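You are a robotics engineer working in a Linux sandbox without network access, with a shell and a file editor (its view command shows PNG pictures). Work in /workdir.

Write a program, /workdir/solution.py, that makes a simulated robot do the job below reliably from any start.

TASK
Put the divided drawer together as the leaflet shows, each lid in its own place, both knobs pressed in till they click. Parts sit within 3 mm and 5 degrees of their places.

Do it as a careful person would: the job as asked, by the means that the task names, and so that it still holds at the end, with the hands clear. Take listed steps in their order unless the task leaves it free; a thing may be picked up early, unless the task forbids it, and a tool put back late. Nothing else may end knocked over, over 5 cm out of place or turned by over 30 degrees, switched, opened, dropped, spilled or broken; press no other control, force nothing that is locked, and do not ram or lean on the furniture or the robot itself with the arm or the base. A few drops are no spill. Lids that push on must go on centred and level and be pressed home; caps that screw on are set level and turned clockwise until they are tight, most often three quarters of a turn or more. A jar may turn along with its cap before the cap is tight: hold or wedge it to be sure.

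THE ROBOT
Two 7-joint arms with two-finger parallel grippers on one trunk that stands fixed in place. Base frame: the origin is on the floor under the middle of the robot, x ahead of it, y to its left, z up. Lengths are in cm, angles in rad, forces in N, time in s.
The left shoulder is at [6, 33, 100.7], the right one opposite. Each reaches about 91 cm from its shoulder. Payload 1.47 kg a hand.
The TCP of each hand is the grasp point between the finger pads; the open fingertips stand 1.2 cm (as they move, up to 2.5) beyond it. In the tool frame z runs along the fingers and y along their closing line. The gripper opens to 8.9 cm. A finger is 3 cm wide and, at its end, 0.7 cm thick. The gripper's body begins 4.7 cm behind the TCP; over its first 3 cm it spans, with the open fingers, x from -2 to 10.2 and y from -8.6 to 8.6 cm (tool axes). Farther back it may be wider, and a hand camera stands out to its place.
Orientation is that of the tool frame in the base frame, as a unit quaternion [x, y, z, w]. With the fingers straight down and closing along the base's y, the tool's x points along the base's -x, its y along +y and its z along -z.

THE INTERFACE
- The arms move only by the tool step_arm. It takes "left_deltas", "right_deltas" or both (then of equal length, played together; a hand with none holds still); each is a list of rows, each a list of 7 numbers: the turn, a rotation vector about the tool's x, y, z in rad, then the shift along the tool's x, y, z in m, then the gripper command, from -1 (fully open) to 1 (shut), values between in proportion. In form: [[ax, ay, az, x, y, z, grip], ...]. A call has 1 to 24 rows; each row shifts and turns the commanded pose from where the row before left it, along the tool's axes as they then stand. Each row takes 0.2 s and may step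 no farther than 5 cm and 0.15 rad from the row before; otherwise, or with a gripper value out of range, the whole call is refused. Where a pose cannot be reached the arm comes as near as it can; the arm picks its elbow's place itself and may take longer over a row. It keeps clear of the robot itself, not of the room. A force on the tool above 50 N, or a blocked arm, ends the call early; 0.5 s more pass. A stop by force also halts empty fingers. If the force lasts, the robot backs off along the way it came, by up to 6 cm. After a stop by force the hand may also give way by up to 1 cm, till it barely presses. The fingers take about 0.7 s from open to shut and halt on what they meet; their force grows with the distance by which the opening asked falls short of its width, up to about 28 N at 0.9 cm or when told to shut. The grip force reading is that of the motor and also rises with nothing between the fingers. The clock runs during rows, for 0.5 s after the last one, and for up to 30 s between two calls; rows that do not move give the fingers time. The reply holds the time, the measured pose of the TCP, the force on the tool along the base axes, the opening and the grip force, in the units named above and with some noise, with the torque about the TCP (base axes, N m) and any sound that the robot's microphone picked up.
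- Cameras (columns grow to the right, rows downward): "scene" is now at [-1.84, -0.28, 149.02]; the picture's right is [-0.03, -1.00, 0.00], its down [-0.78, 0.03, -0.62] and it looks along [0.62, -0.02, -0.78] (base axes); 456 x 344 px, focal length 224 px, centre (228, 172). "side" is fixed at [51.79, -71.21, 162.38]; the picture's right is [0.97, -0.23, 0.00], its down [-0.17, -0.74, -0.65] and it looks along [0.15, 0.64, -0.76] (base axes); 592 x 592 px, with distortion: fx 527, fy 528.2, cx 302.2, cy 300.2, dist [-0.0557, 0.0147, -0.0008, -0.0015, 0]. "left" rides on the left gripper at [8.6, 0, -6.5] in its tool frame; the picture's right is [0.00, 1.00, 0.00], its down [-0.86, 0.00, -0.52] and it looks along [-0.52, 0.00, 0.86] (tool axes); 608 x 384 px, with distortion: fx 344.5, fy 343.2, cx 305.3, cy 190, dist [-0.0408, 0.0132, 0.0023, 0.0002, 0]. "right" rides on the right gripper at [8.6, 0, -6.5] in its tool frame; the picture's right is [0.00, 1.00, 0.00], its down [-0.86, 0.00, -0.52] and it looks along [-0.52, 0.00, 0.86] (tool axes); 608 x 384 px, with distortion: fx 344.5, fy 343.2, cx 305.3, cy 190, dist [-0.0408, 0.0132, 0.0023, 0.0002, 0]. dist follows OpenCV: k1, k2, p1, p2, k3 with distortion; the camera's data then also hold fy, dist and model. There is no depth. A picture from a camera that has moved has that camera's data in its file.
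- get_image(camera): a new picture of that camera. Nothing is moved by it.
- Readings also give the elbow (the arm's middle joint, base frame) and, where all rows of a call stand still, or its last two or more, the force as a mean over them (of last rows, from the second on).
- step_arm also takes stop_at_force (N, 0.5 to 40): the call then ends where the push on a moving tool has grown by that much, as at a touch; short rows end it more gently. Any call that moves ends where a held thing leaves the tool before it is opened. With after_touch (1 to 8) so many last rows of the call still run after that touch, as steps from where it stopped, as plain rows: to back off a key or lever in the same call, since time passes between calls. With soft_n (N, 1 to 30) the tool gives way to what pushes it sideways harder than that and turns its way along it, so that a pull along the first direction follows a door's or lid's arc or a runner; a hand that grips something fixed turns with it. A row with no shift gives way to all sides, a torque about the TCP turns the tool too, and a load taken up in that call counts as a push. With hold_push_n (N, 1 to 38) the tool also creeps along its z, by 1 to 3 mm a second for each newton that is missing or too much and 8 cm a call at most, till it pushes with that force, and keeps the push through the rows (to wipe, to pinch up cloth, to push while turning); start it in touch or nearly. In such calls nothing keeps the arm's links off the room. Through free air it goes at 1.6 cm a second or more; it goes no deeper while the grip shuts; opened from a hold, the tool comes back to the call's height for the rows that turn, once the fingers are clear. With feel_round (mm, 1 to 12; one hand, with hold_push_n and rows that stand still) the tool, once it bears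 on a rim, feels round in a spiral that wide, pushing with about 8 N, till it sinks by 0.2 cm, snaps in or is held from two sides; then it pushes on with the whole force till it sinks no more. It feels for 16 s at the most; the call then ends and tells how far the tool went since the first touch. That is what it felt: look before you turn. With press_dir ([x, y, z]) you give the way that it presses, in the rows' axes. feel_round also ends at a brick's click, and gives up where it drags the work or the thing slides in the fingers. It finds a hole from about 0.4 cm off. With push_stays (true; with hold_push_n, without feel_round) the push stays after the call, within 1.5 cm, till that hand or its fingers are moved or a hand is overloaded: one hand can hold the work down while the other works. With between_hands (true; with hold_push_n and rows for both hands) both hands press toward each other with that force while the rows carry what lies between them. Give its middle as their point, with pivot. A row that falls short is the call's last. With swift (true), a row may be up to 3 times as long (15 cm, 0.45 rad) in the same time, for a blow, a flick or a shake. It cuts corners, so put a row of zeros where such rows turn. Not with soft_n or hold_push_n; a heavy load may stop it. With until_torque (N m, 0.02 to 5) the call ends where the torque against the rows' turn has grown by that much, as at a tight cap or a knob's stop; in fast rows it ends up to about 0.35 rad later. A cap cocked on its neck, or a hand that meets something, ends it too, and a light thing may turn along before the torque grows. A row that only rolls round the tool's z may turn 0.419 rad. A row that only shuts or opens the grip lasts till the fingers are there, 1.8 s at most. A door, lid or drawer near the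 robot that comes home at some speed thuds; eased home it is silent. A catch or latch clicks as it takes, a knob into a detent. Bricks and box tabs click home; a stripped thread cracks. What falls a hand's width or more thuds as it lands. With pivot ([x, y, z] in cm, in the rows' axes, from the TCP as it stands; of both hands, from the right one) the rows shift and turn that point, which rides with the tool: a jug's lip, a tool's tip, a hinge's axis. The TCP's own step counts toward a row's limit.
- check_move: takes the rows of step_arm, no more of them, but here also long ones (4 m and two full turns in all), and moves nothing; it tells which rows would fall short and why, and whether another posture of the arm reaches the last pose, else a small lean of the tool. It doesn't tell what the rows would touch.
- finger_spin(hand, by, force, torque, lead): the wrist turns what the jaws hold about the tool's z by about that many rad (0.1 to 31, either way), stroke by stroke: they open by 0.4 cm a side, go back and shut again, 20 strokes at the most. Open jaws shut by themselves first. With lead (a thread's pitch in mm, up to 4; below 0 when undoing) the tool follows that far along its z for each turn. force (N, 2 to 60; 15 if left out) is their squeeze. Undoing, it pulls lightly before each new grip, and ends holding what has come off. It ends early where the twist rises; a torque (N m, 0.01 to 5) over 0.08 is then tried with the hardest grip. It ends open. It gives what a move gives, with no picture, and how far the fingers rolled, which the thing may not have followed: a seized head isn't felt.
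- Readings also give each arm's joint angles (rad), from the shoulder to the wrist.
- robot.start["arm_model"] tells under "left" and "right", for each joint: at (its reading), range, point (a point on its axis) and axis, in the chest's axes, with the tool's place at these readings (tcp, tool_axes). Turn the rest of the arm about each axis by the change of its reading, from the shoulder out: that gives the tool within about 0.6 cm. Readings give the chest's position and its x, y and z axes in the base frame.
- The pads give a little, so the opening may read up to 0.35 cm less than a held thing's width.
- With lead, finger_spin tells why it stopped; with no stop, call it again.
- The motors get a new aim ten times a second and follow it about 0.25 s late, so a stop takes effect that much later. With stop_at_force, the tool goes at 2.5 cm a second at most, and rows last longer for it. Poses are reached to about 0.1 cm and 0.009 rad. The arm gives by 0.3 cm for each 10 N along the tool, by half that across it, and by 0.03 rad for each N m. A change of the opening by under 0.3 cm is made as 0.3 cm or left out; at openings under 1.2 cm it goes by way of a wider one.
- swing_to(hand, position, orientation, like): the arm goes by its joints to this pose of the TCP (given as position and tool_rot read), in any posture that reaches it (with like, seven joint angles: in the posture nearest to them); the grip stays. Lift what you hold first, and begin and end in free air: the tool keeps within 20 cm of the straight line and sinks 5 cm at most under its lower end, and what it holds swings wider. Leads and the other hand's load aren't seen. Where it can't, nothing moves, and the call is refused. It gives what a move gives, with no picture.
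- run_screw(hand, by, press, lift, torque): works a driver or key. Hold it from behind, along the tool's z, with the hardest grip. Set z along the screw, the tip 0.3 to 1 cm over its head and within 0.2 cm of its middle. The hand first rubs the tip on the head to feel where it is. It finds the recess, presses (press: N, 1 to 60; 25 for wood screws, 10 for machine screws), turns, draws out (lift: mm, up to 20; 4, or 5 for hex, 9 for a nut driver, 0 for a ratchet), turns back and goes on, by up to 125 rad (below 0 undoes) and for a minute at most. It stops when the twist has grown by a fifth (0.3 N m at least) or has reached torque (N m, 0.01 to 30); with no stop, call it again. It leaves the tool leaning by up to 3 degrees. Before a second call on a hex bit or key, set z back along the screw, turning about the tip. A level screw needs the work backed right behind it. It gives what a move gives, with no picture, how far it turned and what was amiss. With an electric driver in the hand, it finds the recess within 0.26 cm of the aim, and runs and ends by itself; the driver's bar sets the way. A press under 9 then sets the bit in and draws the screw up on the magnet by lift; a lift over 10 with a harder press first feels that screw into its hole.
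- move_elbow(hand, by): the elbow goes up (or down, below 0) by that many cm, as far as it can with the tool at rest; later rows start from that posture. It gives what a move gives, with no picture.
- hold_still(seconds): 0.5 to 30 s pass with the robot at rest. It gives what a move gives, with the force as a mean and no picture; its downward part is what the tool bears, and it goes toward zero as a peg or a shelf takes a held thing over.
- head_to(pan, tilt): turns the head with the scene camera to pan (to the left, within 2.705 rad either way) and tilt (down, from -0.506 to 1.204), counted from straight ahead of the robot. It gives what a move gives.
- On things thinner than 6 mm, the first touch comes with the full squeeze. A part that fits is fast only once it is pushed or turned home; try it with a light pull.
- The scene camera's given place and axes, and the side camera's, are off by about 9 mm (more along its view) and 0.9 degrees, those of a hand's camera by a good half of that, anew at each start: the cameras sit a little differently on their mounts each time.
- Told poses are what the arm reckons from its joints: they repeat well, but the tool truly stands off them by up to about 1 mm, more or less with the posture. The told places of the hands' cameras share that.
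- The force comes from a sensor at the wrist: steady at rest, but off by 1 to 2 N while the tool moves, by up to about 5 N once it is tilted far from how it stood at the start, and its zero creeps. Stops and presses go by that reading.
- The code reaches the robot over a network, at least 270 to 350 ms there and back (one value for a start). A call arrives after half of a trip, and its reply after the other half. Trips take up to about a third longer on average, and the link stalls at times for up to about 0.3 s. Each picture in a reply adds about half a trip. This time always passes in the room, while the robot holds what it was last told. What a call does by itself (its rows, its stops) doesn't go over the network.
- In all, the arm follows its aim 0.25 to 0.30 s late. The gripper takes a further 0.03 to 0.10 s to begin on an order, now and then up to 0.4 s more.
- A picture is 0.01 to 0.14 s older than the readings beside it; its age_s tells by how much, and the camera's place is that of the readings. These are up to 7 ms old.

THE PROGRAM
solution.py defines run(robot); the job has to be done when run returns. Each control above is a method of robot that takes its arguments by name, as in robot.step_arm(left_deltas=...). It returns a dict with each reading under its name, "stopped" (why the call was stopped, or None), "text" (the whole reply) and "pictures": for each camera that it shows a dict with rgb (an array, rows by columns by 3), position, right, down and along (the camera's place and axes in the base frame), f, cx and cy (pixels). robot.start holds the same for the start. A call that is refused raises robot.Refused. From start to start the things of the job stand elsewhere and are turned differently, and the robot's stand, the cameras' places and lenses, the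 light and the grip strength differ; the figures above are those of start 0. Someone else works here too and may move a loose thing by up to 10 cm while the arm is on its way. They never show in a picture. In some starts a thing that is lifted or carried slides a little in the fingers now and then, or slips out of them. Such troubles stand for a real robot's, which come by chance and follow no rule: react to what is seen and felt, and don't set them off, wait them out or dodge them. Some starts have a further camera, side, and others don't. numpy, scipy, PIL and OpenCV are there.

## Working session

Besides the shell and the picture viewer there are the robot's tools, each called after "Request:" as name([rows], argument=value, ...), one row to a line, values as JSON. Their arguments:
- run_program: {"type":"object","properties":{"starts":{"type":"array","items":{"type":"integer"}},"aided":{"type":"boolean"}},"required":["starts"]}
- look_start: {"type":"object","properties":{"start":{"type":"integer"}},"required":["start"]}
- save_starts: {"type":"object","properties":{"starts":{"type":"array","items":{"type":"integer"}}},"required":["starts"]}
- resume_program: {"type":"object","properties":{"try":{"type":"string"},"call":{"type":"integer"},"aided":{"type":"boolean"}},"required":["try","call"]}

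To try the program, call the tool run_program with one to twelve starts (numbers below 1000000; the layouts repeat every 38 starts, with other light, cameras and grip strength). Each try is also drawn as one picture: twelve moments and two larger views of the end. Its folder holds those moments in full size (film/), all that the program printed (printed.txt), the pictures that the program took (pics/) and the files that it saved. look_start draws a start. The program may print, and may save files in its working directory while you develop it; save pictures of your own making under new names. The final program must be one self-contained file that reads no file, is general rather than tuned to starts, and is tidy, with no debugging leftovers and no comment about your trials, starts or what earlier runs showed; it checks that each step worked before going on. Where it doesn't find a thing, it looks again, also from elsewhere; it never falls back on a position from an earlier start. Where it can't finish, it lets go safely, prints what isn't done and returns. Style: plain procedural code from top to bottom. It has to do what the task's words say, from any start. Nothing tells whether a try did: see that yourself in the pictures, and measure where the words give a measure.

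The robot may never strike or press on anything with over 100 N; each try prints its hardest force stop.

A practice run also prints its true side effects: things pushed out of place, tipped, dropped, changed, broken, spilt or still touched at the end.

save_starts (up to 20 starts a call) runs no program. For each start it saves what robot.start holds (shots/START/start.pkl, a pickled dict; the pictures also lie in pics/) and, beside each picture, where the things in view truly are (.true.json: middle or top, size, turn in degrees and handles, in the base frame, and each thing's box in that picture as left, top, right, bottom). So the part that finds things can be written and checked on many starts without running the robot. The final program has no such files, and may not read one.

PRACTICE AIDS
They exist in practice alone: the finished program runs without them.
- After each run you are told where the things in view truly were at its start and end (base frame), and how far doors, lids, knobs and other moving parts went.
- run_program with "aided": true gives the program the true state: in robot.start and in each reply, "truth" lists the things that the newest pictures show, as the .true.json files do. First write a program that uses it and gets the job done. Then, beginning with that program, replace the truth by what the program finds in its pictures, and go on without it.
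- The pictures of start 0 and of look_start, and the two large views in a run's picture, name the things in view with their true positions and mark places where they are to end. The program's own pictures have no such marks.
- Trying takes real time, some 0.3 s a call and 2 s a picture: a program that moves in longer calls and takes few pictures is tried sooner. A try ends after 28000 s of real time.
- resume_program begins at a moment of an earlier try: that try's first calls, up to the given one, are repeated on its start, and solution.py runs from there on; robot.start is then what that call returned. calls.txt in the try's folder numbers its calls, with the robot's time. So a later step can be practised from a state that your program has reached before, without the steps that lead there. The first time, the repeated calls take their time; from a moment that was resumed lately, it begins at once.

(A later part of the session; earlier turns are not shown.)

```bash
cd /workdir; cat src/60_handling.py
```

```text
# ---------------------------------------------------------------- taking and carrying

def nudge(hand, *offsets, pace=0.15, rest=2, **options):
    """Shifts the tool by each of the offsets (base axes) from where it is, whatever it bears on."""
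    return move(hand, *[shift(*offset) @ tool(hand) for offset in offsets], pace=pace, rest=rest, **options)


def touch(hand, offset, push=3.0, pace=0.15):
    """Moves by the offset until something pushes back. Tells whether it did."""
    stopped = nudge(hand, offset, pace=pace, rest=0, stop_at_force=push)
    if stopped and "left the tool" in stopped:
        raise Setback("the part left the fingers")
    return bool(stopped)


def pinch(width, tips, yaw=0.0, tilt=0.0):
    """The tool's pose with the middle of its fingertips at `tips`."""
    return shift(*tips) @ pointing(yaw, tilt) @ shift(z=-fingertip(width))


def width_of(thing, grasp):
    """How wide the thing is between the fingers."""
    if is_board(thing):
        return 2 * bounds_of(thing["model"])[1] @ np.abs(grasp[:3, 1])
    return PEG if "lid" in thing["name"] else KNOB


def grasps_of(thing):
    """Ways to grip a thing, as (cost, tool pose in the thing's frame)."""
    model = thing["model"]
    if "lid" in thing["name"]:
        return [(tilt / 6 + 0.3 * (yaw % 90 > 0), turn(z=yaw) @ pinch(
            PEG, [0.025 * tilt, 0, LID_TOP + 0.25 + 1.55 * np.sin(np.radians(tilt))], 0, tilt))
            for yaw in range(0, 360, 15) for tilt in (0, 10, 18, 26, 34, 42)]
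    if "knob" in thing["name"]:
        return [(tilt / 6 + abs(lean) / 20 + yaw / 30 + 6 * (1.1 - depth),
                 turn(x=lean) @ turn(y=-tilt) @ pinch(KNOB, [-0.1, 0, 0], yaw) @ shift(z=depth))
                for tilt in (6, 12, 20, 28) for lean in (0, 15, 30, -15) for yaw in (0, 180) for depth in (1.1, 0.7, 0.4)]
    middle, half = bounds_of(model)
    return [(abs(tilt) / 8 + abs(along) / 2 + 3.3 - depth,
             pinch(2 * half[1], middle + [along, 0, half[2] - depth / 2], yaw, tilt) @ shift(z=depth / 2))
            for yaw in (0, 180) for tilt in (0, 8, 15, 22, 30, -8, -15, -22, -30)
            for along in (0, -2.5, 2.5) for depth in (3.3, 2.5, 1.8)]


def plan_grasp(thing, goals, rise, margin=0.0):
    """The easiest (cost, hand, grasp, goal) that can take the thing, raise it and set it at one of the goals.

    If the gripper is to keep a wider "berth" at this thing and no grasp does, the roomiest one is taken.
    """
    here, options, tight = place(thing), [], []
    for hand, (cost, grasp), goal in itertools.product(HANDS, grasps_of(thing), goals):
        spare = min(reach_left(hand, shift(z=z) @ T @ grasp) for T, z in ((here, 0), (here, 3), (goal, 0), (goal, rise)))
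        if spare > margin:
            cost += max(0, 2 - spare) + max(abs(roll(hand, T @ grasp)) for T in (here, goal)) / 120
            options.append((cost, hand, grasp, goal))
    for option in sorted(options, key=lambda option: option[0])[:150]:
        cost, _, grasp, goal = option
        width = width_of(thing, grasp)
        berth = room(here @ grasp, width + 1.6, [thing])
        if berth > 0.1 + margin / 2 * is_board(thing) and room(goal @ grasp, width + 0.8, [thing]) > 0.08:
            if berth > thing.get("berth", 0):
                return option
            tight.append((berth - 0.02 * cost, option))
    return max(tight, key=lambda entry: entry[0])[1] if tight else None


def play_of(thing):
    """How far a thing may be off along and about its own axes, where it rests or is held."""
    held = thing["parent"] in HANDS
    if thing.get("fallen"):
        return [0.2, 0.2, 0.2, 1, 1, 1]
    if "knob" in thing["name"]:
        resting = [0.03, 0.03, 0.01, 0.01, 0.2, 0.3] if thing["parent"] else [0.3, 0.3, 0.03, 0.01, 1, 5]
        return [0.08, 0.04, 0.02, 0.01, 1.5, 0.5] if held else resting
    if "lid" in thing["name"]:
        return [0.2, 0.2, 0.15, 0.8, 0.8, 5] if held else ON_TABLE
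    if held:
        return [0.1, 0.04, 0.01, 0.03, 0.03, 0.03]
    return [0.4, 0.2, 0.05, 0.4, 0.1, 0.5] if thing["parent"] else [0.5, 0.5, 0.02, 0.1, 0.05, 2]


def is_board(thing):
    return "lid" not in thing["name"] and "knob" not in thing["name"]


def level(T, z):
    return shift(T[0, 3], T[1, 3], z) @ turn(z=heading(T))


def centred(T, thing):
    """A pose in the tool's frame, as the flat pads square it up."""
    middle, axes = bounds_of(thing["model"])[0], T[:3, :3]
    if is_board(thing):
        across = axes[:, np.argmax(np.abs(axes[1]))]
        axes = rotation(np.cross(across * np.sign(across[1]), [0, 1, 0])) @ axes
    elif "knob" in thing["name"]:
        axes = rotation(np.cross(axes[:, 0], axes[:, 0] * [1, 0, 1])) @ axes
    return pose(axes, apply(T, middle) * [1, 0, 1] - axes @ middle)


def fit_in_hand(view, thing, T, reaches=(3, 2)):
    """Fits a held thing near a pose in the tool's frame: how well it then agrees with the picture, and its pose."""
    copy = body(thing["name"], thing["model"], T, thing["parent"])
    play = [0.03, 0.03, 0.06, 0.03, 0.15, 0.1] if is_board(thing) else play_of(thing)
    fit([view], [copy], [copy], [(copy, play)], reaches)
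    return copy["detail"], copy["T"]


def follow_slide(view, thing):
    """Tells whether a held thing has sunk in the fingers since it was last seen, and if so notes by how much."""
    last, down = thing["seen in hand"], -view["hands"][thing["parent"]][2, :3]
    drops = np.arange(0, max(1.3, slack(thing["parent"], tool(thing["parent"]))), 0.12)
    tries = [fit_in_hand(view, thing, shift(*(drop * down)) @ last) for drop in drops]
    quality, T = max(tries, key=lambda entry: entry[0] - 0.05 * distance(entry[1], last))
    sunk = (T - last)[:3, 3] @ down
    note("  in hand", round(tries[0][0], 2), round(quality, 2), sunk)
    if quality < tries[0][0] + 0.12 or sunk < 0.22:
        return False
    note("SLID", thing["name"], tw(inverse(last) @ T))
    thing["T"], thing["seen in hand"] = shift(*(sunk * down)) @ thing["T"], T
    return True


def way_out(thing):
    """The shifts that free a thing from what holds it."""
    T = place(thing)
    if "knob" in thing["name"] and T[2, 3] > TABLE + 2:
        return [apply(turn(y=-3, z=heading(T)), [-2, 0, 0])]
    if "side" in thing["name"] and thing.get("astray") and not thing.get("fallen"):
        outward = 1.2 * np.sign(thing["home"][1, 3]) * T[:3, 1]
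        return [outward, outward + [0, 0, 2.4]]
    return [[0, 0, 6.4 if thing.get("astray") else 2.4]]


def grip(hand, thing, grasp):
    """Brings the open fingers over the thing and closes them on it."""
    width, target = width_of(thing, grasp), place(thing) @ grasp
    set_opening(hand, width + 1.6)
    go(hand, target @ shift(z=-3.5), rest=1)
    if move(hand, target, pace=0.5, stop_at_force=6):
        move(hand, target @ shift(z=-4), pace=1)
        thing["berth"] = room(target, width + 1.6, [thing]) + 0.3
        raise Setback(f"the fingers met something at the {thing['name']}")
    set_opening(hand, 0)
    play(hand, [], rest=2)
    note("gripped", opening(hand), job.reading[hand + "_grasp_force"], force(hand))
    if abs(opening(hand) - width) > 0.35:
        set_opening(hand, width + 1.6)
        move(hand, target @ shift(z=-4), pace=1)
        raise Setback(f"the fingers did not close on the {thing['name']}")
    thing["T"], thing["parent"] = centred(inverse(tool(hand)) @ place(thing), thing), hand


def take(hand, thing, grasp):
    """Grips the thing, after a last look at it from just above, and lifts it."""
    stand = thing["parent"]
    set_opening(hand, OPEN)
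    travel(hand, lifted(hand, shift(z=5) @ place(thing) @ grasp, 0))
    before = place(thing)
    free = [(thing, play_of(thing))]
    if stand is job.things["holder"]:
        stand["rest"] = level(stand["T"], TABLE)
        free.append((stand, [1, 1, 0.01, 0.02, 0.02, 2]))
    elif stand is job.things["bottom"]:
        free += [entry for entry in drawer_play() if entry[0] is not thing]
    refine([look(hand)], [mover for mover, _ in free], free, (8, 5, 3, 2))
    note("take", thing["name"], hand, tw(inverse(before) @ place(thing)), thing["support"], thing["detail"], thing["seen"])
    thing["missing"] = True
    doubtful = thing["support"] < 0.5 or is_board(thing) and thing["detail"] < 0.6
    if doubtful and not (thing.pop("searched", False) and (thing["support"] > 0.3 or thing["seen"] < 15)):
        raise Setback(f"the {thing['name']} is not where it was")
    grip(hand, thing, grasp)
    _, thing["seen in hand"] = fit_in_hand(look(hand), thing, thing["T"], (7, 4, 3, 2))
    note("  first", _, tw(inverse(thing["T"]) @ thing["seen in hand"]))
    way = way_out(thing)
    thing["missing"] = thing["astray"] = thing["fallen"] = thing["ready"] = False
    thing.pop("rest", None)
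    if nudge(hand, *way, pace=0.4, rest=0, stop_at_force=15):
        raise Setback(f"the {thing['name']} does not come free")


def withdraw(hand):
    """Opens the fingers a little and draws them back, clear of what they held."""
    set_opening(hand, opening(hand) + 1.0)
    back = tool(hand) @ shift(z=-5)
    if move(hand, back, pace=0.8):
        move(hand, back, pace=0.8)
    set_opening(hand, OPEN)


def let_go(hand, parent=None):
    thing = held_by(hand)
    thing["T"], thing["parent"] = (inverse(place(parent)) if parent else np.eye(4)) @ place(thing), parent
    withdraw(hand)


def is_same(found, thing):
    """Whether a lid that was spotted has the wood of this one."""
    return "lid" not in thing["name"] or min(lids(), key=lambda lid: np.linalg.norm(lid["colour"] - found["colour"])) is thing


def find_again(thing, kind, everywhere=True):
    """Looks for a thing on the mat where it last lay, and then all over the table. Tells whether it was found."""
    last = place(thing)[:3, 3] * [1, 1, 0] + [0, 0, TABLE]
    hand = job.busy if job.busy in free_hands() and np.linalg.norm(last - SHOULDERS[job.busy]) < 75 else nearer_hand(last)
    nearby = ((view, last) for yaw in (0, 45) for view in look_at(hand, last, 36, bearing(hand, last) / 2 + yaw))
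    for view, target in itertools.chain(nearby, table_views() if everywhere else []):
        found = [other for other in spot_things(view, kind, target, 18, thing) if is_same(other, thing)]
        if found:
            thing["T"], thing["parent"] = min(found, key=lambda other: distance(other["T"], place(thing)))["T"], None
            thing["astray"] = thing["fallen"] = False
            return True
    return False


# ---------------------------------------------------------------- step 1: the bottom

def drawer_site():
    """Where the drawer is built: between the knobs' holder and the left rack, with its front to the robot."""
    holder, rack = job.things["holder"], job.things["left rack"]
    left, right = rack["T"][1, 3] + rack["model"]["low"][1], holder["T"][1, 3] + holder["model"]["high"][1]
    return shift(holder["T"][0, 3] + 4.5, (left + right) / 2 + 0.3, TABLE)


def work_area():
    return body("work area", solid([box((-13, 20), (-15.3, 15.3), (0, 7))], spacing=1.0), drawer_site())


def free_spots(thing):
    """Poses on the table, outside the work area, where the thing could be set down.

    Those near the drawer come first, those near the table's edge last.
    """
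    site, holder, model = drawer_site()[:3, 3], job.things["holder"]["T"][0, 3], thing["model"]
    left, right = (job.things[hand + " rack"]["T"][1, 3] for hand in HANDS)
    spots = grid((holder - 6, holder + 18), (right - 21, left + 17.5), TABLE - model["low"][2], 1.5)
    obstacles = others(thing) + [work_area()]
    for spot in sorted(spots, key=lambda spot: np.linalg.norm((spot - site) * [2, 1, 0]) + 50 * (spot[0] < holder - 2)):
        for yaw in (0, 90) if is_board(thing) else (0,):
            T = shift(*spot) @ turn(z=yaw)
            corners = apply(T, model["corners"])
            if (corners[:, 0].min() > holder - 7 and right - 24 < corners[:, 1].min() and corners[:, 1].max() < left + 20.5
                    and gap(model, T, obstacles) > (1.4 if is_board(thing) else 2.0)):
                yield [T @ turn(z=angle) for angle in range(0, 360, 180 if is_board(thing) else 90)]


def can_go_on(thing, spot, goals):
    """Whether a hand could take the thing from the spot to one of the goals."""
    return not goals or plan_grasp(dict(thing, T=spot, parent=None), goals, 7, 0.7)


def set_down(hand, spot):
    """Lowers the held part till the table bears it, however it has slid in the fingers, and lets it go."""
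    thing = held_by(hand)
    travel(hand, shift(z=4) @ spot @ inverse(thing["T"]))
    touch(hand, [0, 0, -4.8], 6, pace=0.22)
    note("  down", thing["name"], tw(inverse(spot) @ place(thing)), load(hand))
    thing["T"], thing["berth"] = inverse(tool(hand)) @ level(place(thing), spot[2, 3]), 0.55 * is_board(thing)
    let_go(hand)


def set_aside(thing, goals=()):
    """Moves a part to a free spot: out of the way, or to where the other hand can take it on to the goals."""
    for spots in free_spots(thing):
        plan = plan_grasp(thing, spots, 3)
        if plan and can_go_on(thing, plan[3], goals):
            _, hand, grasp, spot = plan
            note("aside", thing["name"], hand, tw(spot), plan[0])
            take(hand, thing, grasp)
            set_down(hand, spot)
            return
    raise Setback(f"there is no spot to set the {thing['name']} down")


def bottom_fits(poses, margin=0.5):
    """Whether the bottom, led through the poses, stays on the table and clear of everything else."""
    bottom = job.things["bottom"]
    edge, rest = drawer_site()[0, 3] - 15, others(bottom)
    margin = min(margin, gap(bottom["model"], bottom["T"], rest) - 0.1)
    edge = min(edge, apply(bottom["T"], bottom["model"]["corners"])[:, 0].min() - 0.1)
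    return all(apply(T, bottom["model"]["corners"])[:, 0].min() > edge and gap(bottom["model"], T, rest) > margin
               for T in reversed(poses))


def plan_stroke(thing, poses, contacts, margin, width=OPEN):
    """The easiest (hand, tool pose in the thing's frame) among the contacts that can go through the poses."""
    options = []
    for hand, (cost, contact) in itertools.product(free_hands(), contacts):
        spare = min(reach_left(hand, T @ contact) for T in (poses[0], poses[-1], shift(z=3) @ poses[0]))
        if spare > 0:
            options.append((cost + max(0, 3 - spare) + 0.5 * (hand != job.busy), hand, contact))
    for _, hand, contact in sorted(options, key=lambda option: option[0])[:12]:
        if all(gap(gripper_at(width), T @ contact, others(thing)) > margin for T in poses[::2] + poses[-1:]):
            return hand, contact
    return None


def plan_drag(goal):
    """A drag of the bottom in a straight line, with the open fingers pressed on its top."""
    start = job.things["bottom"]["T"]
    poses = [start] + line(start, pose(start[:3, :3], goal), 2.0)
    contacts = [(tilt / 8 + np.hypot(x, y) / 4 + abs(wrap(yaw)) / 90, shift(x, y) @ turn(z=yaw - heading(start)) @
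                 pinch(OPEN, [0, 0, FLOOR + 1.55 * np.sin(np.radians(tilt))], 0, tilt))
                for x, y in ((0, 0), (0, 6), (0, -6)) for yaw in range(-90, 91, 30) for tilt in (0, 12, 24, 36)]
    stroke = bottom_fits(poses, 0.2) and plan_stroke(job.things["bottom"], poses, contacts, 0.5)
    return stroke and (*stroke, poses)


def plan_turn(start, angle):
    """A turn of the bottom, with the open fingers pushing near one end of a long edge."""
    for side in (1, -1):
        pivot = shift(y=-21 * side * np.sign(angle))
        poses = [start @ pivot @ turn(z=a) @ inverse(pivot) for a in np.linspace(0, angle, int(abs(angle) / 2.5) + 2)]
        tips = [side * (BOTTOM_HALF[0] + 1.5), 7 * side * np.sign(angle), 0.35]
        contacts = [(0, pinch(OPEN, tips, yaw)) for yaw in (0, 180)]
        stroke = plan_stroke(job.things["bottom"], [start @ shift(x=0.7 * side)] + poses, contacts, 0.4)
        if stroke and bottom_fits(poses[::2] + poses[-1:]):
            yield (*stroke, [start @ shift(x=0.7 * side)] + poses)


def drag(hand, contact, poses, push=22):
    """Presses the fingertips on a thing and leads it from the first pose to the last."""
    travel(hand, shift(z=2.2) @ poses[0] @ contact, rest=0)
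    if not touch(hand, [0, 0, -2.8], 4, pace=0.25):
        raise Setback("the fingers found nothing to drag")
    play(hand, [], rest=3, hold_push_n=push)
    way = (poses[-1] - poses[0])[:3, 3]
    nudge(hand, way * (1 + 0.4 / np.linalg.norm(way)), pace=0.6, rest=1, hold_push_n=push)
    nudge(hand, [0, 0, 2], pace=0.7, rest=0)


def push_bottom(hand, contact, poses):
    travel(hand, shift(z=1.5) @ poses[0] @ contact, rest=0)
    if move(hand, poses[0] @ contact, pace=0.3, stop_at_force=4):
        raise Setback("the bottom is not where it was")
    move(hand, *[T @ contact for T in poses[1:]], pace=0.6, rest=1, stop_at_force=12)
    move(hand, poses[-1] @ inverse(poses[1]) @ poses[0] @ contact, shift(z=2) @ tool(hand), pace=0.7)


def next_stroke(site):
    """The next push or drag that brings the bottom nearer to the site.

    It is turned the way that avoids its "barred" heading, at which the rack and the holder leave the least room.
    """
    bottom = job.things["bottom"]
    start, barred = bottom["T"], bottom.get("barred", -72)
    wanted = -((heading(start) - barred) % 180 + barred)
    if abs(wanted) > 2:
        middle = site[:3, 3] + [5, -1, 0]
        spots = sorted(around(middle, 6, TABLE, 2), key=lambda spot: np.linalg.norm(spot - start[:3, 3]))
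        for most in (24, 16, 9, 5):
            angle = np.clip(wanted, -most, most)
            turns = list(plan_turn(start, angle)) or list(plan_turn(start, 0.65 * angle) if abs(angle) > 15 else [])
            if turns:
                return push_bottom, min(turns, key=lambda stroke: np.linalg.norm(stroke[2][-1][:3, 3] - middle))
            for spot in spots:
                there = pose(start[:3, :3], spot)
                if distance(there, start) > 1.5 and bottom_fits([there], 1.0) and any(plan_turn(there, angle)):
                    plan = plan_drag(spot)
                    if plan:
                        return drag, plan
        if abs(wanted) > 15:
            bottom["barred"] = (heading(start) + 3 * np.sign(wanted)) % 180 - 180
    else:
        for goal in (site[:3, 3], site[:3, 3] + [6, 0, 0], [start[0, 3], site[1, 3], TABLE]):
            plan = np.linalg.norm(goal - start[:3, 3]) > 0.3 and plan_drag(goal)
            if plan:
                return drag, plan
    raise Setback("the bottom is hemmed in")


def lay_bottom():
    """Brings the bottom to the site, square to the racks, since it is too wide to be lifted."""
    bottom, site = job.things["bottom"], drawer_site()
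    clear_hands()
    for lid in lids():
        find_part(lid)
        if gap(lid["model"], lid["T"], [work_area()]) < 0.3:
            set_aside(lid)
    for _ in range(36):
        if not find_again(bottom, "bottom"):
            raise Setback("the bottom was not found")
        bottom["T"] = level(bottom["T"], TABLE) @ turn(z=wrap(heading(bottom["T"]), 180) - heading(bottom["T"]))
        note("bottom at", tw(inverse(site) @ bottom["T"]), "cpu", time.process_time() - DEV["t0"])
        if abs(heading(bottom["T"])) < 2.5 and (np.abs(bottom["T"][:2, 3] - site[:2, 3]) < [0.8, 0.6]).all():
            bottom["home"] = np.eye(4)
            return
        stroke, plan = next_stroke(site)
        note("stroke", stroke.__name__, plan[0], tw(inverse(site) @ plan[2][-1]))
        stroke(*plan)
        bottom["T"] = plan[2][-1]
    raise Setback("the bottom could not be brought to its place")
```

```bash
cd /workdir; cat src/30_vision.py; cat src/40_arms.py
```

```text
# ---------------------------------------------------------------- fitting models to pictures
# A body is a dict: its pose T in its parent's frame (a body, a hand's name or None) and a model.

CAMERA_MOUNT = pose(np.array([[0, 1, 0], [-0.8557, 0, -0.5175], [-0.5175, 0, 0.8557]]).T, [8.6, 0, -6.5])


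def body(name, model, T, parent=None):
    return dict(name=name, model=model, T=T, parent=parent)


def chain(thing):
    """The thing and the bodies that it rides on, and the hand (or None) that they all hang on."""
    links = []
    while isinstance(thing, dict):
        links.append(thing)
        thing = thing["parent"]
    return links, thing


def place_of(thing, hands=None):
    links, hand = chain(thing)
    T = hands[hand] if hand else np.eye(4)
    for link in reversed(links):
        T = T @ link["T"]
    return T


def make_view(picture, mount, hands, hand=None, hiding=()):
    """A picture made ready for fitting. `mount` is the correction of its camera's told pose."""
    axes = np.array([picture["right"], picture["down"], picture["along"]], float).T
    told = pose(Rotation.from_matrix(axes).as_matrix(), picture["position"])
    smooth = cv2.GaussianBlur(picture["rgb"].astype(np.float32), (0, 0), 0.8)
    grey = smooth.mean(2, keepdims=True)
    colour = np.concatenate([grey, smooth[..., :1] - smooth[..., 2:], smooth[..., 1:2] - grey], 2)
    colour[..., 1] *= 0.6
    slopes = [cv2.Sobel(colour, cv2.CV_32F, *order, ksize=3, scale=1 / 8) for order in ((1, 0), (0, 1))]
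    noise = np.median(np.linalg.norm(slopes[0], axis=2))
    return dict(rgb=picture["rgb"], slopes=slopes, noise=max(noise, 0.5), told=told, hand=hand, hands=hands,
                mount=mount, error=dict(body("error", None, np.eye(4)), rest=np.eye(4)), hiding=list(hiding),
                focal=np.array([picture["f"], picture.get("fy", picture["f"])]),
                centre=np.array([picture["cx"], picture["cy"]]) - 0.5,
                dist=np.array(picture.get("dist", np.zeros(5)), float))


def camera_of(view):
    return view["told"] @ view["error"]["T"] @ view["mount"]["T"]


def seen_place(view, thing):
    """The thing's pose in the camera's frame. What the camera's own hand holds shares its error."""
    if view["hand"] and chain(thing)[1] == view["hand"]:
        return inverse(view["told"] @ view["mount"]["T"]) @ place_of(thing, view["hands"])
    return inverse(camera_of(view)) @ place_of(thing, view["hands"])


def project(view, points):
    """Pixels of points given in the camera's frame."""
    xy = np.clip(points[..., :2] / np.maximum(points[..., 2:], 0.5), -1.6, 1.6)
    x, y = xy[..., 0], xy[..., 1]
    k1, k2, p1, p2, k3 = view["dist"]
    r2 = x * x + y * y
    gain = 1 + r2 * (k1 + r2 * (k2 + r2 * k3))
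    bent = np.stack([x * gain + 2 * p1 * x * y + p2 * (r2 + 2 * x * x),
                     y * gain + p1 * (r2 + 2 * y * y) + 2 * p2 * x * y], -1)
    return bent * view["focal"] + view["centre"]


def in_picture(view, pixels, margin=3):
    height, width = view["rgb"].shape[:2]
    return ((pixels >= margin) & (pixels <= [width - 1 - margin, height - 1 - margin])).all(-1)


def sample(image, pixels):
    flat = pixels.reshape(-1, 2).astype(np.float32)
    flat = np.r_[flat, np.zeros((-len(flat) % 1024, 2), np.float32)].reshape(-1, 1024, 2)
    values = cv2.remap(image, flat, None, cv2.INTER_LINEAR).reshape(-1, *image.shape[2:])
    return values[:pixels.size // 2].reshape(pixels.shape[:-1] + image.shape[2:])


def crosses(faces, eye, points):
    """Whether the line from each point to the eye runs through one of the convex pieces."""
    near = (faces[..., :3] @ points.T + faces[..., 3:] + 0.004).astype(np.float32)
    far = (faces[..., :3] @ eye + faces[..., 3] + 0.004).astype(np.float32)[..., None]
    share = near / np.where(near == far, 1e-9, near - far)
    enters = np.where(near > 0, np.where(far > 0, 2, share), 0).max(1)
    leaves = np.where((near <= 0) & (far > 0), share, 1).min(1)
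    return (enters < leaves).any(0)


def hidden(view, points, things):
    """Which points (camera frame) lie behind any of the things."""
    result = np.zeros(len(points), bool)
    for thing in list(things) + view["hiding"]:
        model, back = thing["model"], inverse(seen_place(view, thing))
        local = apply(back, points)
        bounds = np.c_[np.r_[np.eye(3), -np.eye(3)], np.r_[-model["high"], model["low"]] - 0.01]
        open_ = np.flatnonzero(~result & crosses(bounds[None], back[:3, 3], local))
        if len(open_):
            result[open_] = crosses(model["faces"], back[:3, 3], local[open_])
    return result


def edge_points(view, thing, things, step=4.0):
    """The thing's edge points that the camera sees, about `step` pixels apart: indices, pixels, normals."""
    model, T = thing["model"], seen_place(view, thing)
    points = apply(T, model["points"])
    pixels = project(view, points)
    rounded = "normals" in model
    if rounded:
        normals, rays = model["normals"] @ T[:3, :3].T, points / np.linalg.norm(points, axis=1, keepdims=True)
    tangents = np.cross(normals, rays) if rounded else model["tangents"] @ T[:3, :3].T
    along = project(view, points + 0.02 * tangents) - pixels
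    scale = np.linalg.norm(along, axis=1) / 0.02
    if rounded:
        chosen = np.abs((normals * rays).sum(1)) < 0.07
    else:
        chosen = np.arange(len(points)) % np.clip(np.round(step / (0.22 * scale + 1e-6)), 1, 6) == 0
    index = np.flatnonzero(chosen & (points[:, 2] > 2) & in_picture(view, pixels)
                           & (scale * points[:, 2] > 0.2 * view["focal"][0]))
    index = index[~hidden(view, points[index], things)]
    return index, pixels[index], along[index][:, ::-1] * [1, -1] / (0.02 * scale[index, None])


def edge_strength(view, pixels, normals):
    """The picture's slope across edges with the given normals, less what runs the wrong way."""
    gx, gy = (sample(slope, pixels) for slope in view["slopes"])
    across = np.linalg.norm(gx * normals[..., :1] + gy * normals[..., 1:], axis=-1)
    lengthwise = np.linalg.norm(gx * normals[..., 1:] - gy * normals[..., :1], axis=-1)
    return across, lengthwise


def find_edges(view, pixels, normals, reach):
    """The three likeliest edges on each normal: offsets in pixels, and weights from 0 to 1."""
    offsets = np.arange(-np.ceil(reach) - 1, np.ceil(reach) + 1.1, 1.0)
    beside = normals[:, None, None, ::-1] * [1, -1] * np.array([-1.0, 0.0, 1.0])[:, None]
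    spots = pixels[:, None, None] + normals[:, None, None] * offsets[:, None, None] + beside
    across, lengthwise = (a.mean(2) for a in edge_strength(view, spots, normals[:, None, None]))
    left, middle, right = across[:, :-2], across[:, 1:-1], across[:, 2:]
    peak = (middle > left) & (middle >= right) & (middle > 1.5 * lengthwise[:, 1:-1])
    over = np.maximum(middle / view["noise"] - 2.0, 0)
    weight = peak * over ** 2 / (over ** 2 + 16)
    exact = offsets[1:-1] + 0.5 * (right - left) / np.maximum(2 * middle - left - right, 1e-6) * peak
    best = np.argsort(-weight * np.exp(-0.5 * (exact / reach) ** 2), 1)[:, :3]
    return np.take_along_axis(exact, best, 1), np.take_along_axis(weight, best, 1)


def match(view, targets, things, reach):
    """Candidate picture edges for the seen edge points of each target."""
    seen = [(thing, *edge_points(view, thing, things)) for thing in targets]
    seen = [entry for entry in seen if len(entry[1])]
    if not seen:
        return []
    all_pixels, all_normals = (np.vstack([entry[k] for entry in seen]) for k in (2, 3))
    matches = []
    for thing, index, pixels, normals in seen:
        gap = all_pixels[None].astype(np.float32) - pixels[:, None].astype(np.float32)
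        across = np.abs(gap[..., 0] * normals[:, :1] + gap[..., 1] * normals[:, 1:])
        lengthwise = np.abs(gap[..., 0] * normals[:, 1:] - gap[..., 1] * normals[:, :1])
        crowded = ((across > 0.8) & (across < 3.5) & (lengthwise < 4) & (np.abs(normals @ all_normals.T) > 0.9)).any(1)
        offsets, weights = find_edges(view, pixels, normals, reach)
        edges = thing["model"]["edges"][index]
        trust = np.where(crowded, 0.15, 1.0) / np.sqrt(1 + np.bincount(edges)[edges] / 4)
        matches.append(dict(view=view, thing=thing, index=index, normals=normals, trust=trust, weights=weights,
                            found=(pixels * normals).sum(1)[:, None] + offsets))
    return matches


def match_rows(entry, columns):
    """A match's misses in pixels, and how they change with the twists of the bodies in `columns`."""
    view, thing, normals = entry["view"], entry["thing"], entry["normals"]
    points = apply(seen_place(view, thing), thing["model"]["points"][entry["index"]])
    misses = entry["found"] - (project(view, points) * normals).sum(1)[:, None]
    pull = np.c_[normals, -(normals * points[:, :2]).sum(1) / points[:, 2]] * view["focal"][0] / points[:, 2:]
    links, hand = chain(thing)
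    movers = [(link, seen_place(view, link), 1) for link in links] + [(view["mount"], np.eye(4), -1)]
    if not (hand and hand == view["hand"]):
        movers.append((view["error"], inverse(view["mount"]["T"]), -1))
    rows = np.zeros((len(points), 6 * len(columns)))
    for mover, T, sign in movers:
        if id(mover) in columns:
            local = pull @ T[:3, :3]
            k = 6 * columns[id(mover)]
            rows[:, k:k + 6] = sign * np.c_[local, np.cross(apply(inverse(T), points), local)]
    return misses, rows


def fit(views, targets, things, free, reaches=(6, 3, 2)):
    """Moves the free bodies until the targets' edges lie on the pictures' edges.

    `free` lists (body, spread): how far it may be off along and about its own axes (cm, degrees).
    Each target is left with "seen", the number of its edge points in sight, "support", the share of them
    that were found, and "detail", that share with short edges counting as much as long ones.
    """
    columns = {id(mover): k for k, (mover, _) in enumerate(free)}
    priors = [mover.get("rest", mover["T"]).copy() for mover, _ in free]
    stiffness = np.concatenate([np.maximum(np.r_[s[:3], np.radians(s[3:])], 1e-5) ** -2.0 for _, s in free])
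    for reach in reaches:
        matches = [entry for view in views for entry in match(view, targets, things, reach + 1)]
        for width in np.geomspace(0.6 * reach, max(0.25 * reach, 0.6), 4):
            normal = np.diag(stiffness)
            gradient = -stiffness * np.concatenate([to_twist(inverse(prior) @ mover["T"])
                                                    for prior, (mover, _) in zip(priors, free)])
            for entry in matches:
                misses, rows = match_rows(entry, columns)
                likely = entry["weights"] * np.exp(-0.5 * (misses / width) ** 2)
                weights = likely / (likely.sum(1, keepdims=True) + 0.15) * entry["trust"][:, None] / 0.5 ** 2
                normal += rows.T @ (rows * weights.sum(1)[:, None])
                gradient += rows.T @ (weights * misses).sum(1)
            for (mover, _), twist in zip(free, np.linalg.solve(normal, gradient).reshape(-1, 6)):
                mover["T"] = mover["T"] @ from_twist(twist)
    for thing in targets:
        own = [entry for entry in matches if entry["thing"] is thing]
        thing["seen"], thing["support"], thing["detail"] = 0, 0.0, 0.0
        if own:
            hits = np.concatenate([((np.abs(match_rows(entry, {})[0]) < 1.2) & (entry["weights"] > 0.1)).any(1) for entry in own])
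            edges = np.concatenate([thing["model"]["edges"][entry["index"]] for entry in own])
            thing["seen"], thing["support"] = len(hits), hits.mean()
            thing["detail"] = np.average(hits, weights=1 / np.bincount(edges)[edges])
    spreads = np.sqrt(np.diag(np.linalg.inv(normal))).reshape(-1, 6)
    for (mover, _), spread in zip(free, spreads):
        mover["spread"] = np.r_[spread[:3], np.degrees(spread[3:])]
    return matches


# ---------------------------------------------------------------- searching pictures

def grid(xs, ys, z, step):
    x, y = np.meshgrid(np.arange(xs[0], xs[1] + 0.01, step), np.arange(ys[0], ys[1] + 0.01, step))
    return np.c_[x.ravel(), y.ravel(), np.full(x.size, z)]


def around(point, radius, z, step):
    return grid((point[0] - radius, point[0] + radius), (point[1] - radius, point[1] + radius), z, step)


def pixels_of(view, points):
    return project(view, apply(inverse(camera_of(view)), points))


def wood_mask(view, pale=2.5):
    """What is warmer in colour than the grey mat, or `pale` times as bright."""
    smooth = cv2.GaussianBlur(view["rgb"].astype(np.float32), (0, 0), 1.2) + 8
    red, warmth = smooth[..., 0], np.log(smooth[..., 0] / smooth[..., 2])
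    warm = warmth > np.percentile(warmth[::4, ::4], 15) + 0.15
    return (warm | (red > min(235, pale * np.median(red[~warm])))).astype(np.float32)


def covered_mask(view, things):
    """What the given things, the fingers and the picture's border hide."""
    mask = np.zeros(view["rgb"].shape[:2], np.float32)
    for thing in list(things) + view["hiding"]:
        T = seen_place(view, thing)
        for piece in thing["model"]["pieces"]:
            corners = apply(T, piece)
            if corners[:, 2].min() > 0.5:
                cv2.fillConvexPoly(mask, cv2.convexHull(np.round(project(view, corners)).astype(np.int32)), 1.0)
    return cv2.dilate(mask, np.ones((3, 3), np.uint8))


def face_outline(model, T=np.eye(4), count=12):
    """Points and tangents round the top of the model's bounds, as it stands at T, and points on that face."""
    corners = apply(T, np.vstack(model["pieces"][:model.get("main")]))
    low, high = corners.min(0), corners.max(0)
    middle, half = np.r_[(low[:2] + high[:2]) / 2, high[2]], (high - low) / 2 * [1, 1, 0]
    points, tangents = [], []
    for along, across in ((0, 1), (1, 0)):
        shares = np.linspace(-0.85, 0.85, int(np.clip(count * half[along] / half.max(), 3, count)))
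        for sign in (-1, 1):
            points.append(middle + np.outer(shares, np.eye(3)[along] * half) + sign * np.eye(3)[across] * half)
            tangents.append(np.tile(np.eye(3)[along], (len(shares), 1)))
    inset = np.maximum(half - 0.7, 0)
    return np.vstack(points), np.vstack(tangents), middle + inset * [[0, 0, 0], [1, 1, 0], [-1, -1, 0], [1, -1, 0], [-1, 1, 0]]


def search(view, outlines, spots, yaws, known=(), count=1, apart=3.0):
    """The best poses, as (score from 0 to 1, pose), of wooden faces laid at each spot at each yaw."""
    points, tangents, inside = (np.vstack(part) for part in zip(*outlines))
    seen = 1 - covered_mask(view, known)
    bare = seen * (1 - wood_mask(view, 1.3))
    found = []
    spots = spots[in_picture(view, pixels_of(view, spots), -20)]
    for yaw in yaws:
        T, left = turn(z=yaw), spots
        for point in apply(T, inside):
            left = left[sample(bare, pixels_of(view, left + point)) < 0.9] if len(left) else left
        left = left[sample(seen, pixels_of(view, left[:, None] + apply(T, points))).mean(1) > 0.55] if len(left) else left
        if not len(left):
            continue
        pixels = pixels_of(view, left[:, None] + apply(T, points))
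        along = pixels_of(view, left[:, None] + apply(T, points + 0.1 * tangents)) - pixels
        along /= np.linalg.norm(along, axis=2, keepdims=True) + 1e-9
        across, lengthwise = edge_strength(view, pixels, along[..., ::-1] * [1, -1])
        weights = sample(seen, pixels)
        scores = (np.clip((across - lengthwise) / (5 * view["noise"]), 0, 1) * weights).sum(1) / (
            0.8 * weights.sum(1) + 0.2 * len(points))
        found += [(scores[k], shift(*left[k]) @ T) for k in np.argsort(-scores)[:60 * count]]
    best = []
    for score, T in sorted(found, key=lambda entry: -entry[0]):
        if len(best) < count and all(distance(T, other) > apart for _, other in best):
            best.append((score, T))
    return best


# ---------------------------------------------------------------- the arms

HANDS = ("left", "right")
SHOULDERS = dict(left=np.array([6, 33, 100.7]), right=np.array([6, -33, 100.7]))
POSTURE = [0.5, 0.1, -0.3, 1.7, 0, 1, 0]
STRAIGHT_ELBOW = 0.4
DOWN = turn(x=180)
OPEN = 8.86
CAMERA_LEAN = 31.15
TABLE = 74.0

job = types.SimpleNamespace()


class Setback(Exception):
    """A step went wrong; it may be tried again after a new look."""


def tool(hand):
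    return pose(Rotation.from_quat(job.reading[hand + "_tool_rot"]).as_matrix(), job.reading[hand + "_position"])


def tools():
    return {hand: tool(hand) for hand in HANDS}


def opening(hand):
    return job.reading[hand + "_gripper_width"]


def force(hand):
    return np.array(job.reading.get(hand + "_mean force", job.reading[hand + "_ft_force"]))


def place(thing):
    return place_of(thing, tools())


def pointing(yaw=0.0, tilt=0.0):
    """The fingers point down, the camera stands toward `yaw`, and the tips swing toward it by `tilt`."""
    return turn(z=yaw) @ turn(y=-tilt) @ DOWN


def bearing(hand, point):
    offset = np.asarray(point) - SHOULDERS[hand]
    return np.degrees(np.arctan2(offset[1], offset[0]))


def facing(T):
    """The yaw of a tool pose, as `pointing` counts it."""
    return heading(T @ turn(z=90)) + 90


def roll(hand, T):
    """About how far the last joint stands from the middle of its range, in degrees."""
    return wrap(facing(T) - bearing(hand, apply(T, [0, 0, -24.7])))


def reach_left(hand, T):
    """How much farther the arm could stretch at this pose of the tool, with its elbow still a little bent."""
    wrist = inverse(T)[:3] @ np.r_[SHOULDERS[hand], 1] - [0, 0, -24.7]
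    span = np.hypot(np.hypot(wrist[0], wrist[1]) - 7.6, wrist[2])
    return min(64.3 - span, span - 14, (150 - abs(roll(hand, T))) / 3)


def gripper_at(width):
    key = round(2 * width) / 2
    if key not in job.grippers:
        job.grippers[key] = gripper_model(key)
    return job.grippers[key]


def gap(model, T, things):
    """About the least distance between a model at T and the things; below 0 they overlap."""
    least = 5.0
    for thing in things:
        other, relative = thing["model"], inverse(T) @ place(thing)
        for a, b, M in ((model, other, relative), (other, model, inverse(relative))):
            points = apply(M, np.r_[b["corners"], b["points"][::2]])
            points = points[((points > a["low"] - least) & (points < a["high"] + least)).all(1)]
            if len(points):
                least = min(least, -depth_inside(a["faces"], points).max())
    return least


def room(T, width, but=()):
    """The gap between the gripper at T and the table or what stands on it."""
    model = gripper_at(width)
    standing = [thing for thing in job.things.values() if not chain(thing)[1] and all(thing is not b for b in but)]
    return min(gap(model, T, standing), apply(T, model["corners"])[:, 2].min() - TABLE)


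def line(start, end, pace):
    count = int(np.ceil(max(distance(start, end) / pace, angle_between(start, end) / min(7.0, 6 * pace), 1e-6)))
    return [between(start, end, (k + 1) / count) for k in range(count)]


def play(hand, poses, rest=0, **options):
    """Leads the tool from where it is through the poses. Tells why it was stopped, if it was."""
    poses = [tool(hand)] + list(poses)
    twists = [to_twist(inverse(a) @ b) for a, b in zip(poses, poses[1:])] + [np.zeros(6)] * rest
    rows = [[*map(float, twist[3:]), *map(float, twist[:3] / 100), job.grips[hand]] for twist in twists]
    for first in range(0, len(rows), 24):
        job.reading = job.robot.step_arm(**{hand + "_deltas": rows[first:first + 24]}, **options)
        if job.reading["stopped"]:
            if held_by(hand) and "left the tool" in job.reading["stopped"]:
                held_by(hand)["ready"] = False
            return job.reading["stopped"]
    return None


def move(hand, *targets, pace=3.5, rest=0, **options):
    """Straight lines through the targets, `pace` cm a row."""
    starts = (tool(hand),) + targets
    return play(hand, [T for a, b in zip(starts, targets) for T in line(a, b, pace)], rest, **options)


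def go(hand, *targets, **options):
    """A move through free air, which must arrive."""
    for _ in range(3):
        stopped = move(hand, *targets, **options)
        if stopped and (held_by(hand) or "left the tool" not in stopped):
            raise Setback(f"the {hand} arm was stopped: {stopped}")
        targets = targets if stopped else targets[-1:]
        if distance(tool(hand), targets[-1]) < 0.5 and angle_between(tool(hand), targets[-1]) < 1.5:
            return
    raise Setback(f"the {hand} arm does not get there")


def set_opening(hand, width):
    job.grips[hand] = float(np.clip(1 - 2 * width / OPEN, -1, 1))
    play(hand, [], rest=1)


def held_by(hand):
    return next((thing for thing in job.things.values() if thing["parent"] == hand), None)


def free_hands():
    return [hand for hand in HANDS if not held_by(hand)]


def lowest(hand, T):
    """The height of the lowest point of the gripper and what it holds, with the tool at T."""
    corners, thing = gripper_at(opening(hand))["corners"], held_by(hand)
    if thing:
        corners = np.r_[corners, apply(thing["T"], thing["model"]["corners"])]
    return apply(T, corners)[:, 2].min()


def slack(hand, T):
    """How far a held board could still slide down in the fingers, with the tool at T."""
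    thing = held_by(hand)
    if not thing or not is_board(thing):
        return 0.0
    top = apply(T @ thing["T"], thing["model"]["corners"])[:, 2].max()
    return np.clip(top - apply(T, gripper_at(opening(hand))["corners"])[:, 2].min(), 0, 3.3)


def lifted(hand, T, height):
    """T raised until all hangs at least `height` over the table, and drawn in if the arm needs that.

    A board is kept so high that it clears the drawer however far it slides.
    """
    if held_by(hand):
        height = max(height, WALL_TOP + 0.5 + slack(hand, T))
    T = shift(z=max(0, TABLE + height - lowest(hand, T))) @ T
    inward = (SHOULDERS[hand] - T[:3, 3]) * [1, 1, 0]
    for _ in range(12):
        if reach_left(hand, T) > 0.5 or np.linalg.norm(inward) < 45:
            break
        T = shift(*(inward / np.linalg.norm(inward))) @ T
    return T


def clear_of_leaflet(hand, poses):
    if "leaflet" not in job.things:
        return True
    leaflet, thing = [job.things["leaflet"]], held_by(hand)
    return all(gap(gripper_at(opening(hand)), T, leaflet) > 1 and (not thing or gap(thing["model"], T @ thing["T"], leaflet) > 1)
               for a, b in zip(poses, poses[1:]) for T in line(a, b, 3.0))


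def travel(hand, target, height=10.0, rest=2):
    """Goes up, over everything on the table, and down to the target; the other arm makes way.

    A held part is kept away from the table's near edge.
    """
    other = HANDS[hand == "left"]
    if job.busy == other:
        park(other)
    job.busy = hand
    start, end = lifted(hand, tool(hand), height), lifted(hand, target, height)
    middle = between(start, end, 0.5)
    halfway = (roll(hand, start) + roll(hand, end)) / 2
    if abs(halfway - roll(hand, middle)) > 60:
        middle = pose(pointing(bearing(hand, middle[:3, 3]) + halfway)[:3, :3], middle[:3, 3])
    if held_by(hand) and distance(start, end) > 12:
        middle[0, 3] = max(start[0, 3], end[0, 3])
    middle = lifted(hand, middle, height)
    for back in (0, 6, 12, 20):
        way = [start, shift(x=-back) @ middle, end]
        if clear_of_leaflet(hand, way):
            break
    way = [T for T in way if distance(T, tool(hand)) > 0.3 or angle_between(T, tool(hand)) > 2]
    if distance(end, target) < 1.5:
        return go(hand, *way, target, rest=rest)
    if way:
        go(hand, *way)
    go(hand, target, pace=1.2, rest=rest, stop_at_force=10)


def parking(hand):
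    return shift(32, 1.3 * SHOULDERS[hand][1], 106) @ pointing()


def park(hand):
    """Takes the arm out of the other one's way. A held part is kept over the table."""
    job.busy, bent = hand, job.reading[hand + "_joint angles"][3] > STRAIGHT_ELBOW
    if held_by(hand) and bent:
        x, y, _ = job.things[hand + " rack"]["T"][:3, 3]
        travel(hand, lifted(hand, shift(x - 9, y + SHOULDERS[hand][1] / 4, TABLE) @ pointing(), 12), 12, rest=0)
    else:
        if bent:
            travel(hand, parking(hand), rest=0)
        unwind(hand)
    job.busy = None


def unwind(hand):
    """From any posture to the parking place, with the elbow up and the last joint in the middle of its range."""
    T = parking(hand)
    if tool(hand)[2, 3] < T[2, 3] - 1:
        move(hand, shift(z=T[2, 3] - tool(hand)[2, 3]) @ tool(hand))
    for _ in range(2):
        try:
            job.reading = job.robot.swing_to(hand=hand, position=T[:3, 3].tolist(), like=POSTURE,
                                             orientation=Rotation.from_matrix(T[:3, :3]).as_quat().tolist())
            return
        except job.robot.Refused:
            move(hand, pose(tool(hand)[:3, :3], T[:3, 3]))
    side = np.sign(job.reading[hand + "_joint angles"][6] * SHOULDERS[hand][1])
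    go(hand, pose(pointing(90 * side)[:3, :3], T[:3, 3]), T)


# ---------------------------------------------------------------- looking

def look(hand):
    """A picture from the hand's camera, made ready for fitting.

    The camera's pose is told more finely than the tool's, so the tool's is worked out from it.
    """
    picture = job.robot.get_image(camera=hand)["pictures"][hand]
    fingers = body("fingers", gripper_at(opening(hand))["fingers"], np.eye(4), hand)
    view = make_view(picture, job.mounts[hand], tools(), hand, [fingers])
    job.offsets[hand].append(to_twist(inverse(tool(hand) @ CAMERA_MOUNT) @ view["told"]))
    view["hands"][hand] = view["told"] @ inverse(CAMERA_MOUNT @ from_twist(np.mean(job.offsets[hand], 0)))
    return view


def viewpoint(hand, target, away, yaw=0.0, lean=0.0):
    """A tool pose whose camera looks down at the target from `away` cm, leaning toward the arm if need be.

    With `lean` above 0 the camera looks toward its own side, below 0 toward the fingers' side.
    """
    axis = apply(turn(z=bearing(hand, target)), [0, -1, 0])
    for extra in (0, 8, -8, 16, -16, 24, -24, 32, 40, 48):
        T = turn(*(extra * axis)) @ pointing(yaw, CAMERA_LEAN + lean)
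        camera = T @ CAMERA_MOUNT
        T = shift(*(np.asarray(target) - away * camera[:3, 2] - camera[:3, 3])) @ T
        if reach_left(hand, T) > 1 and room(T, opening(hand)) > 2:
            return T
    return None


def look_at(hand, target, away, yaw=0.0, lean=0.0):
    """A list of one view, or an empty list if the camera cannot get there."""
    T = viewpoint(hand, target, away, yaw, lean)
    if T is None:
        return []
    travel(hand, T)
    return [look(hand)]


def refine(views, targets, free, reaches=(6, 3, 2)):
    """Fits the free bodies; each view may be off by as much as the arm's readings are."""
    errors = [(view["error"], [0.02] * 3 + [0.04] * 3) for view in views[:-1]]
    return fit(views, targets, list(job.things.values()), list(free) + errors, reaches)
```

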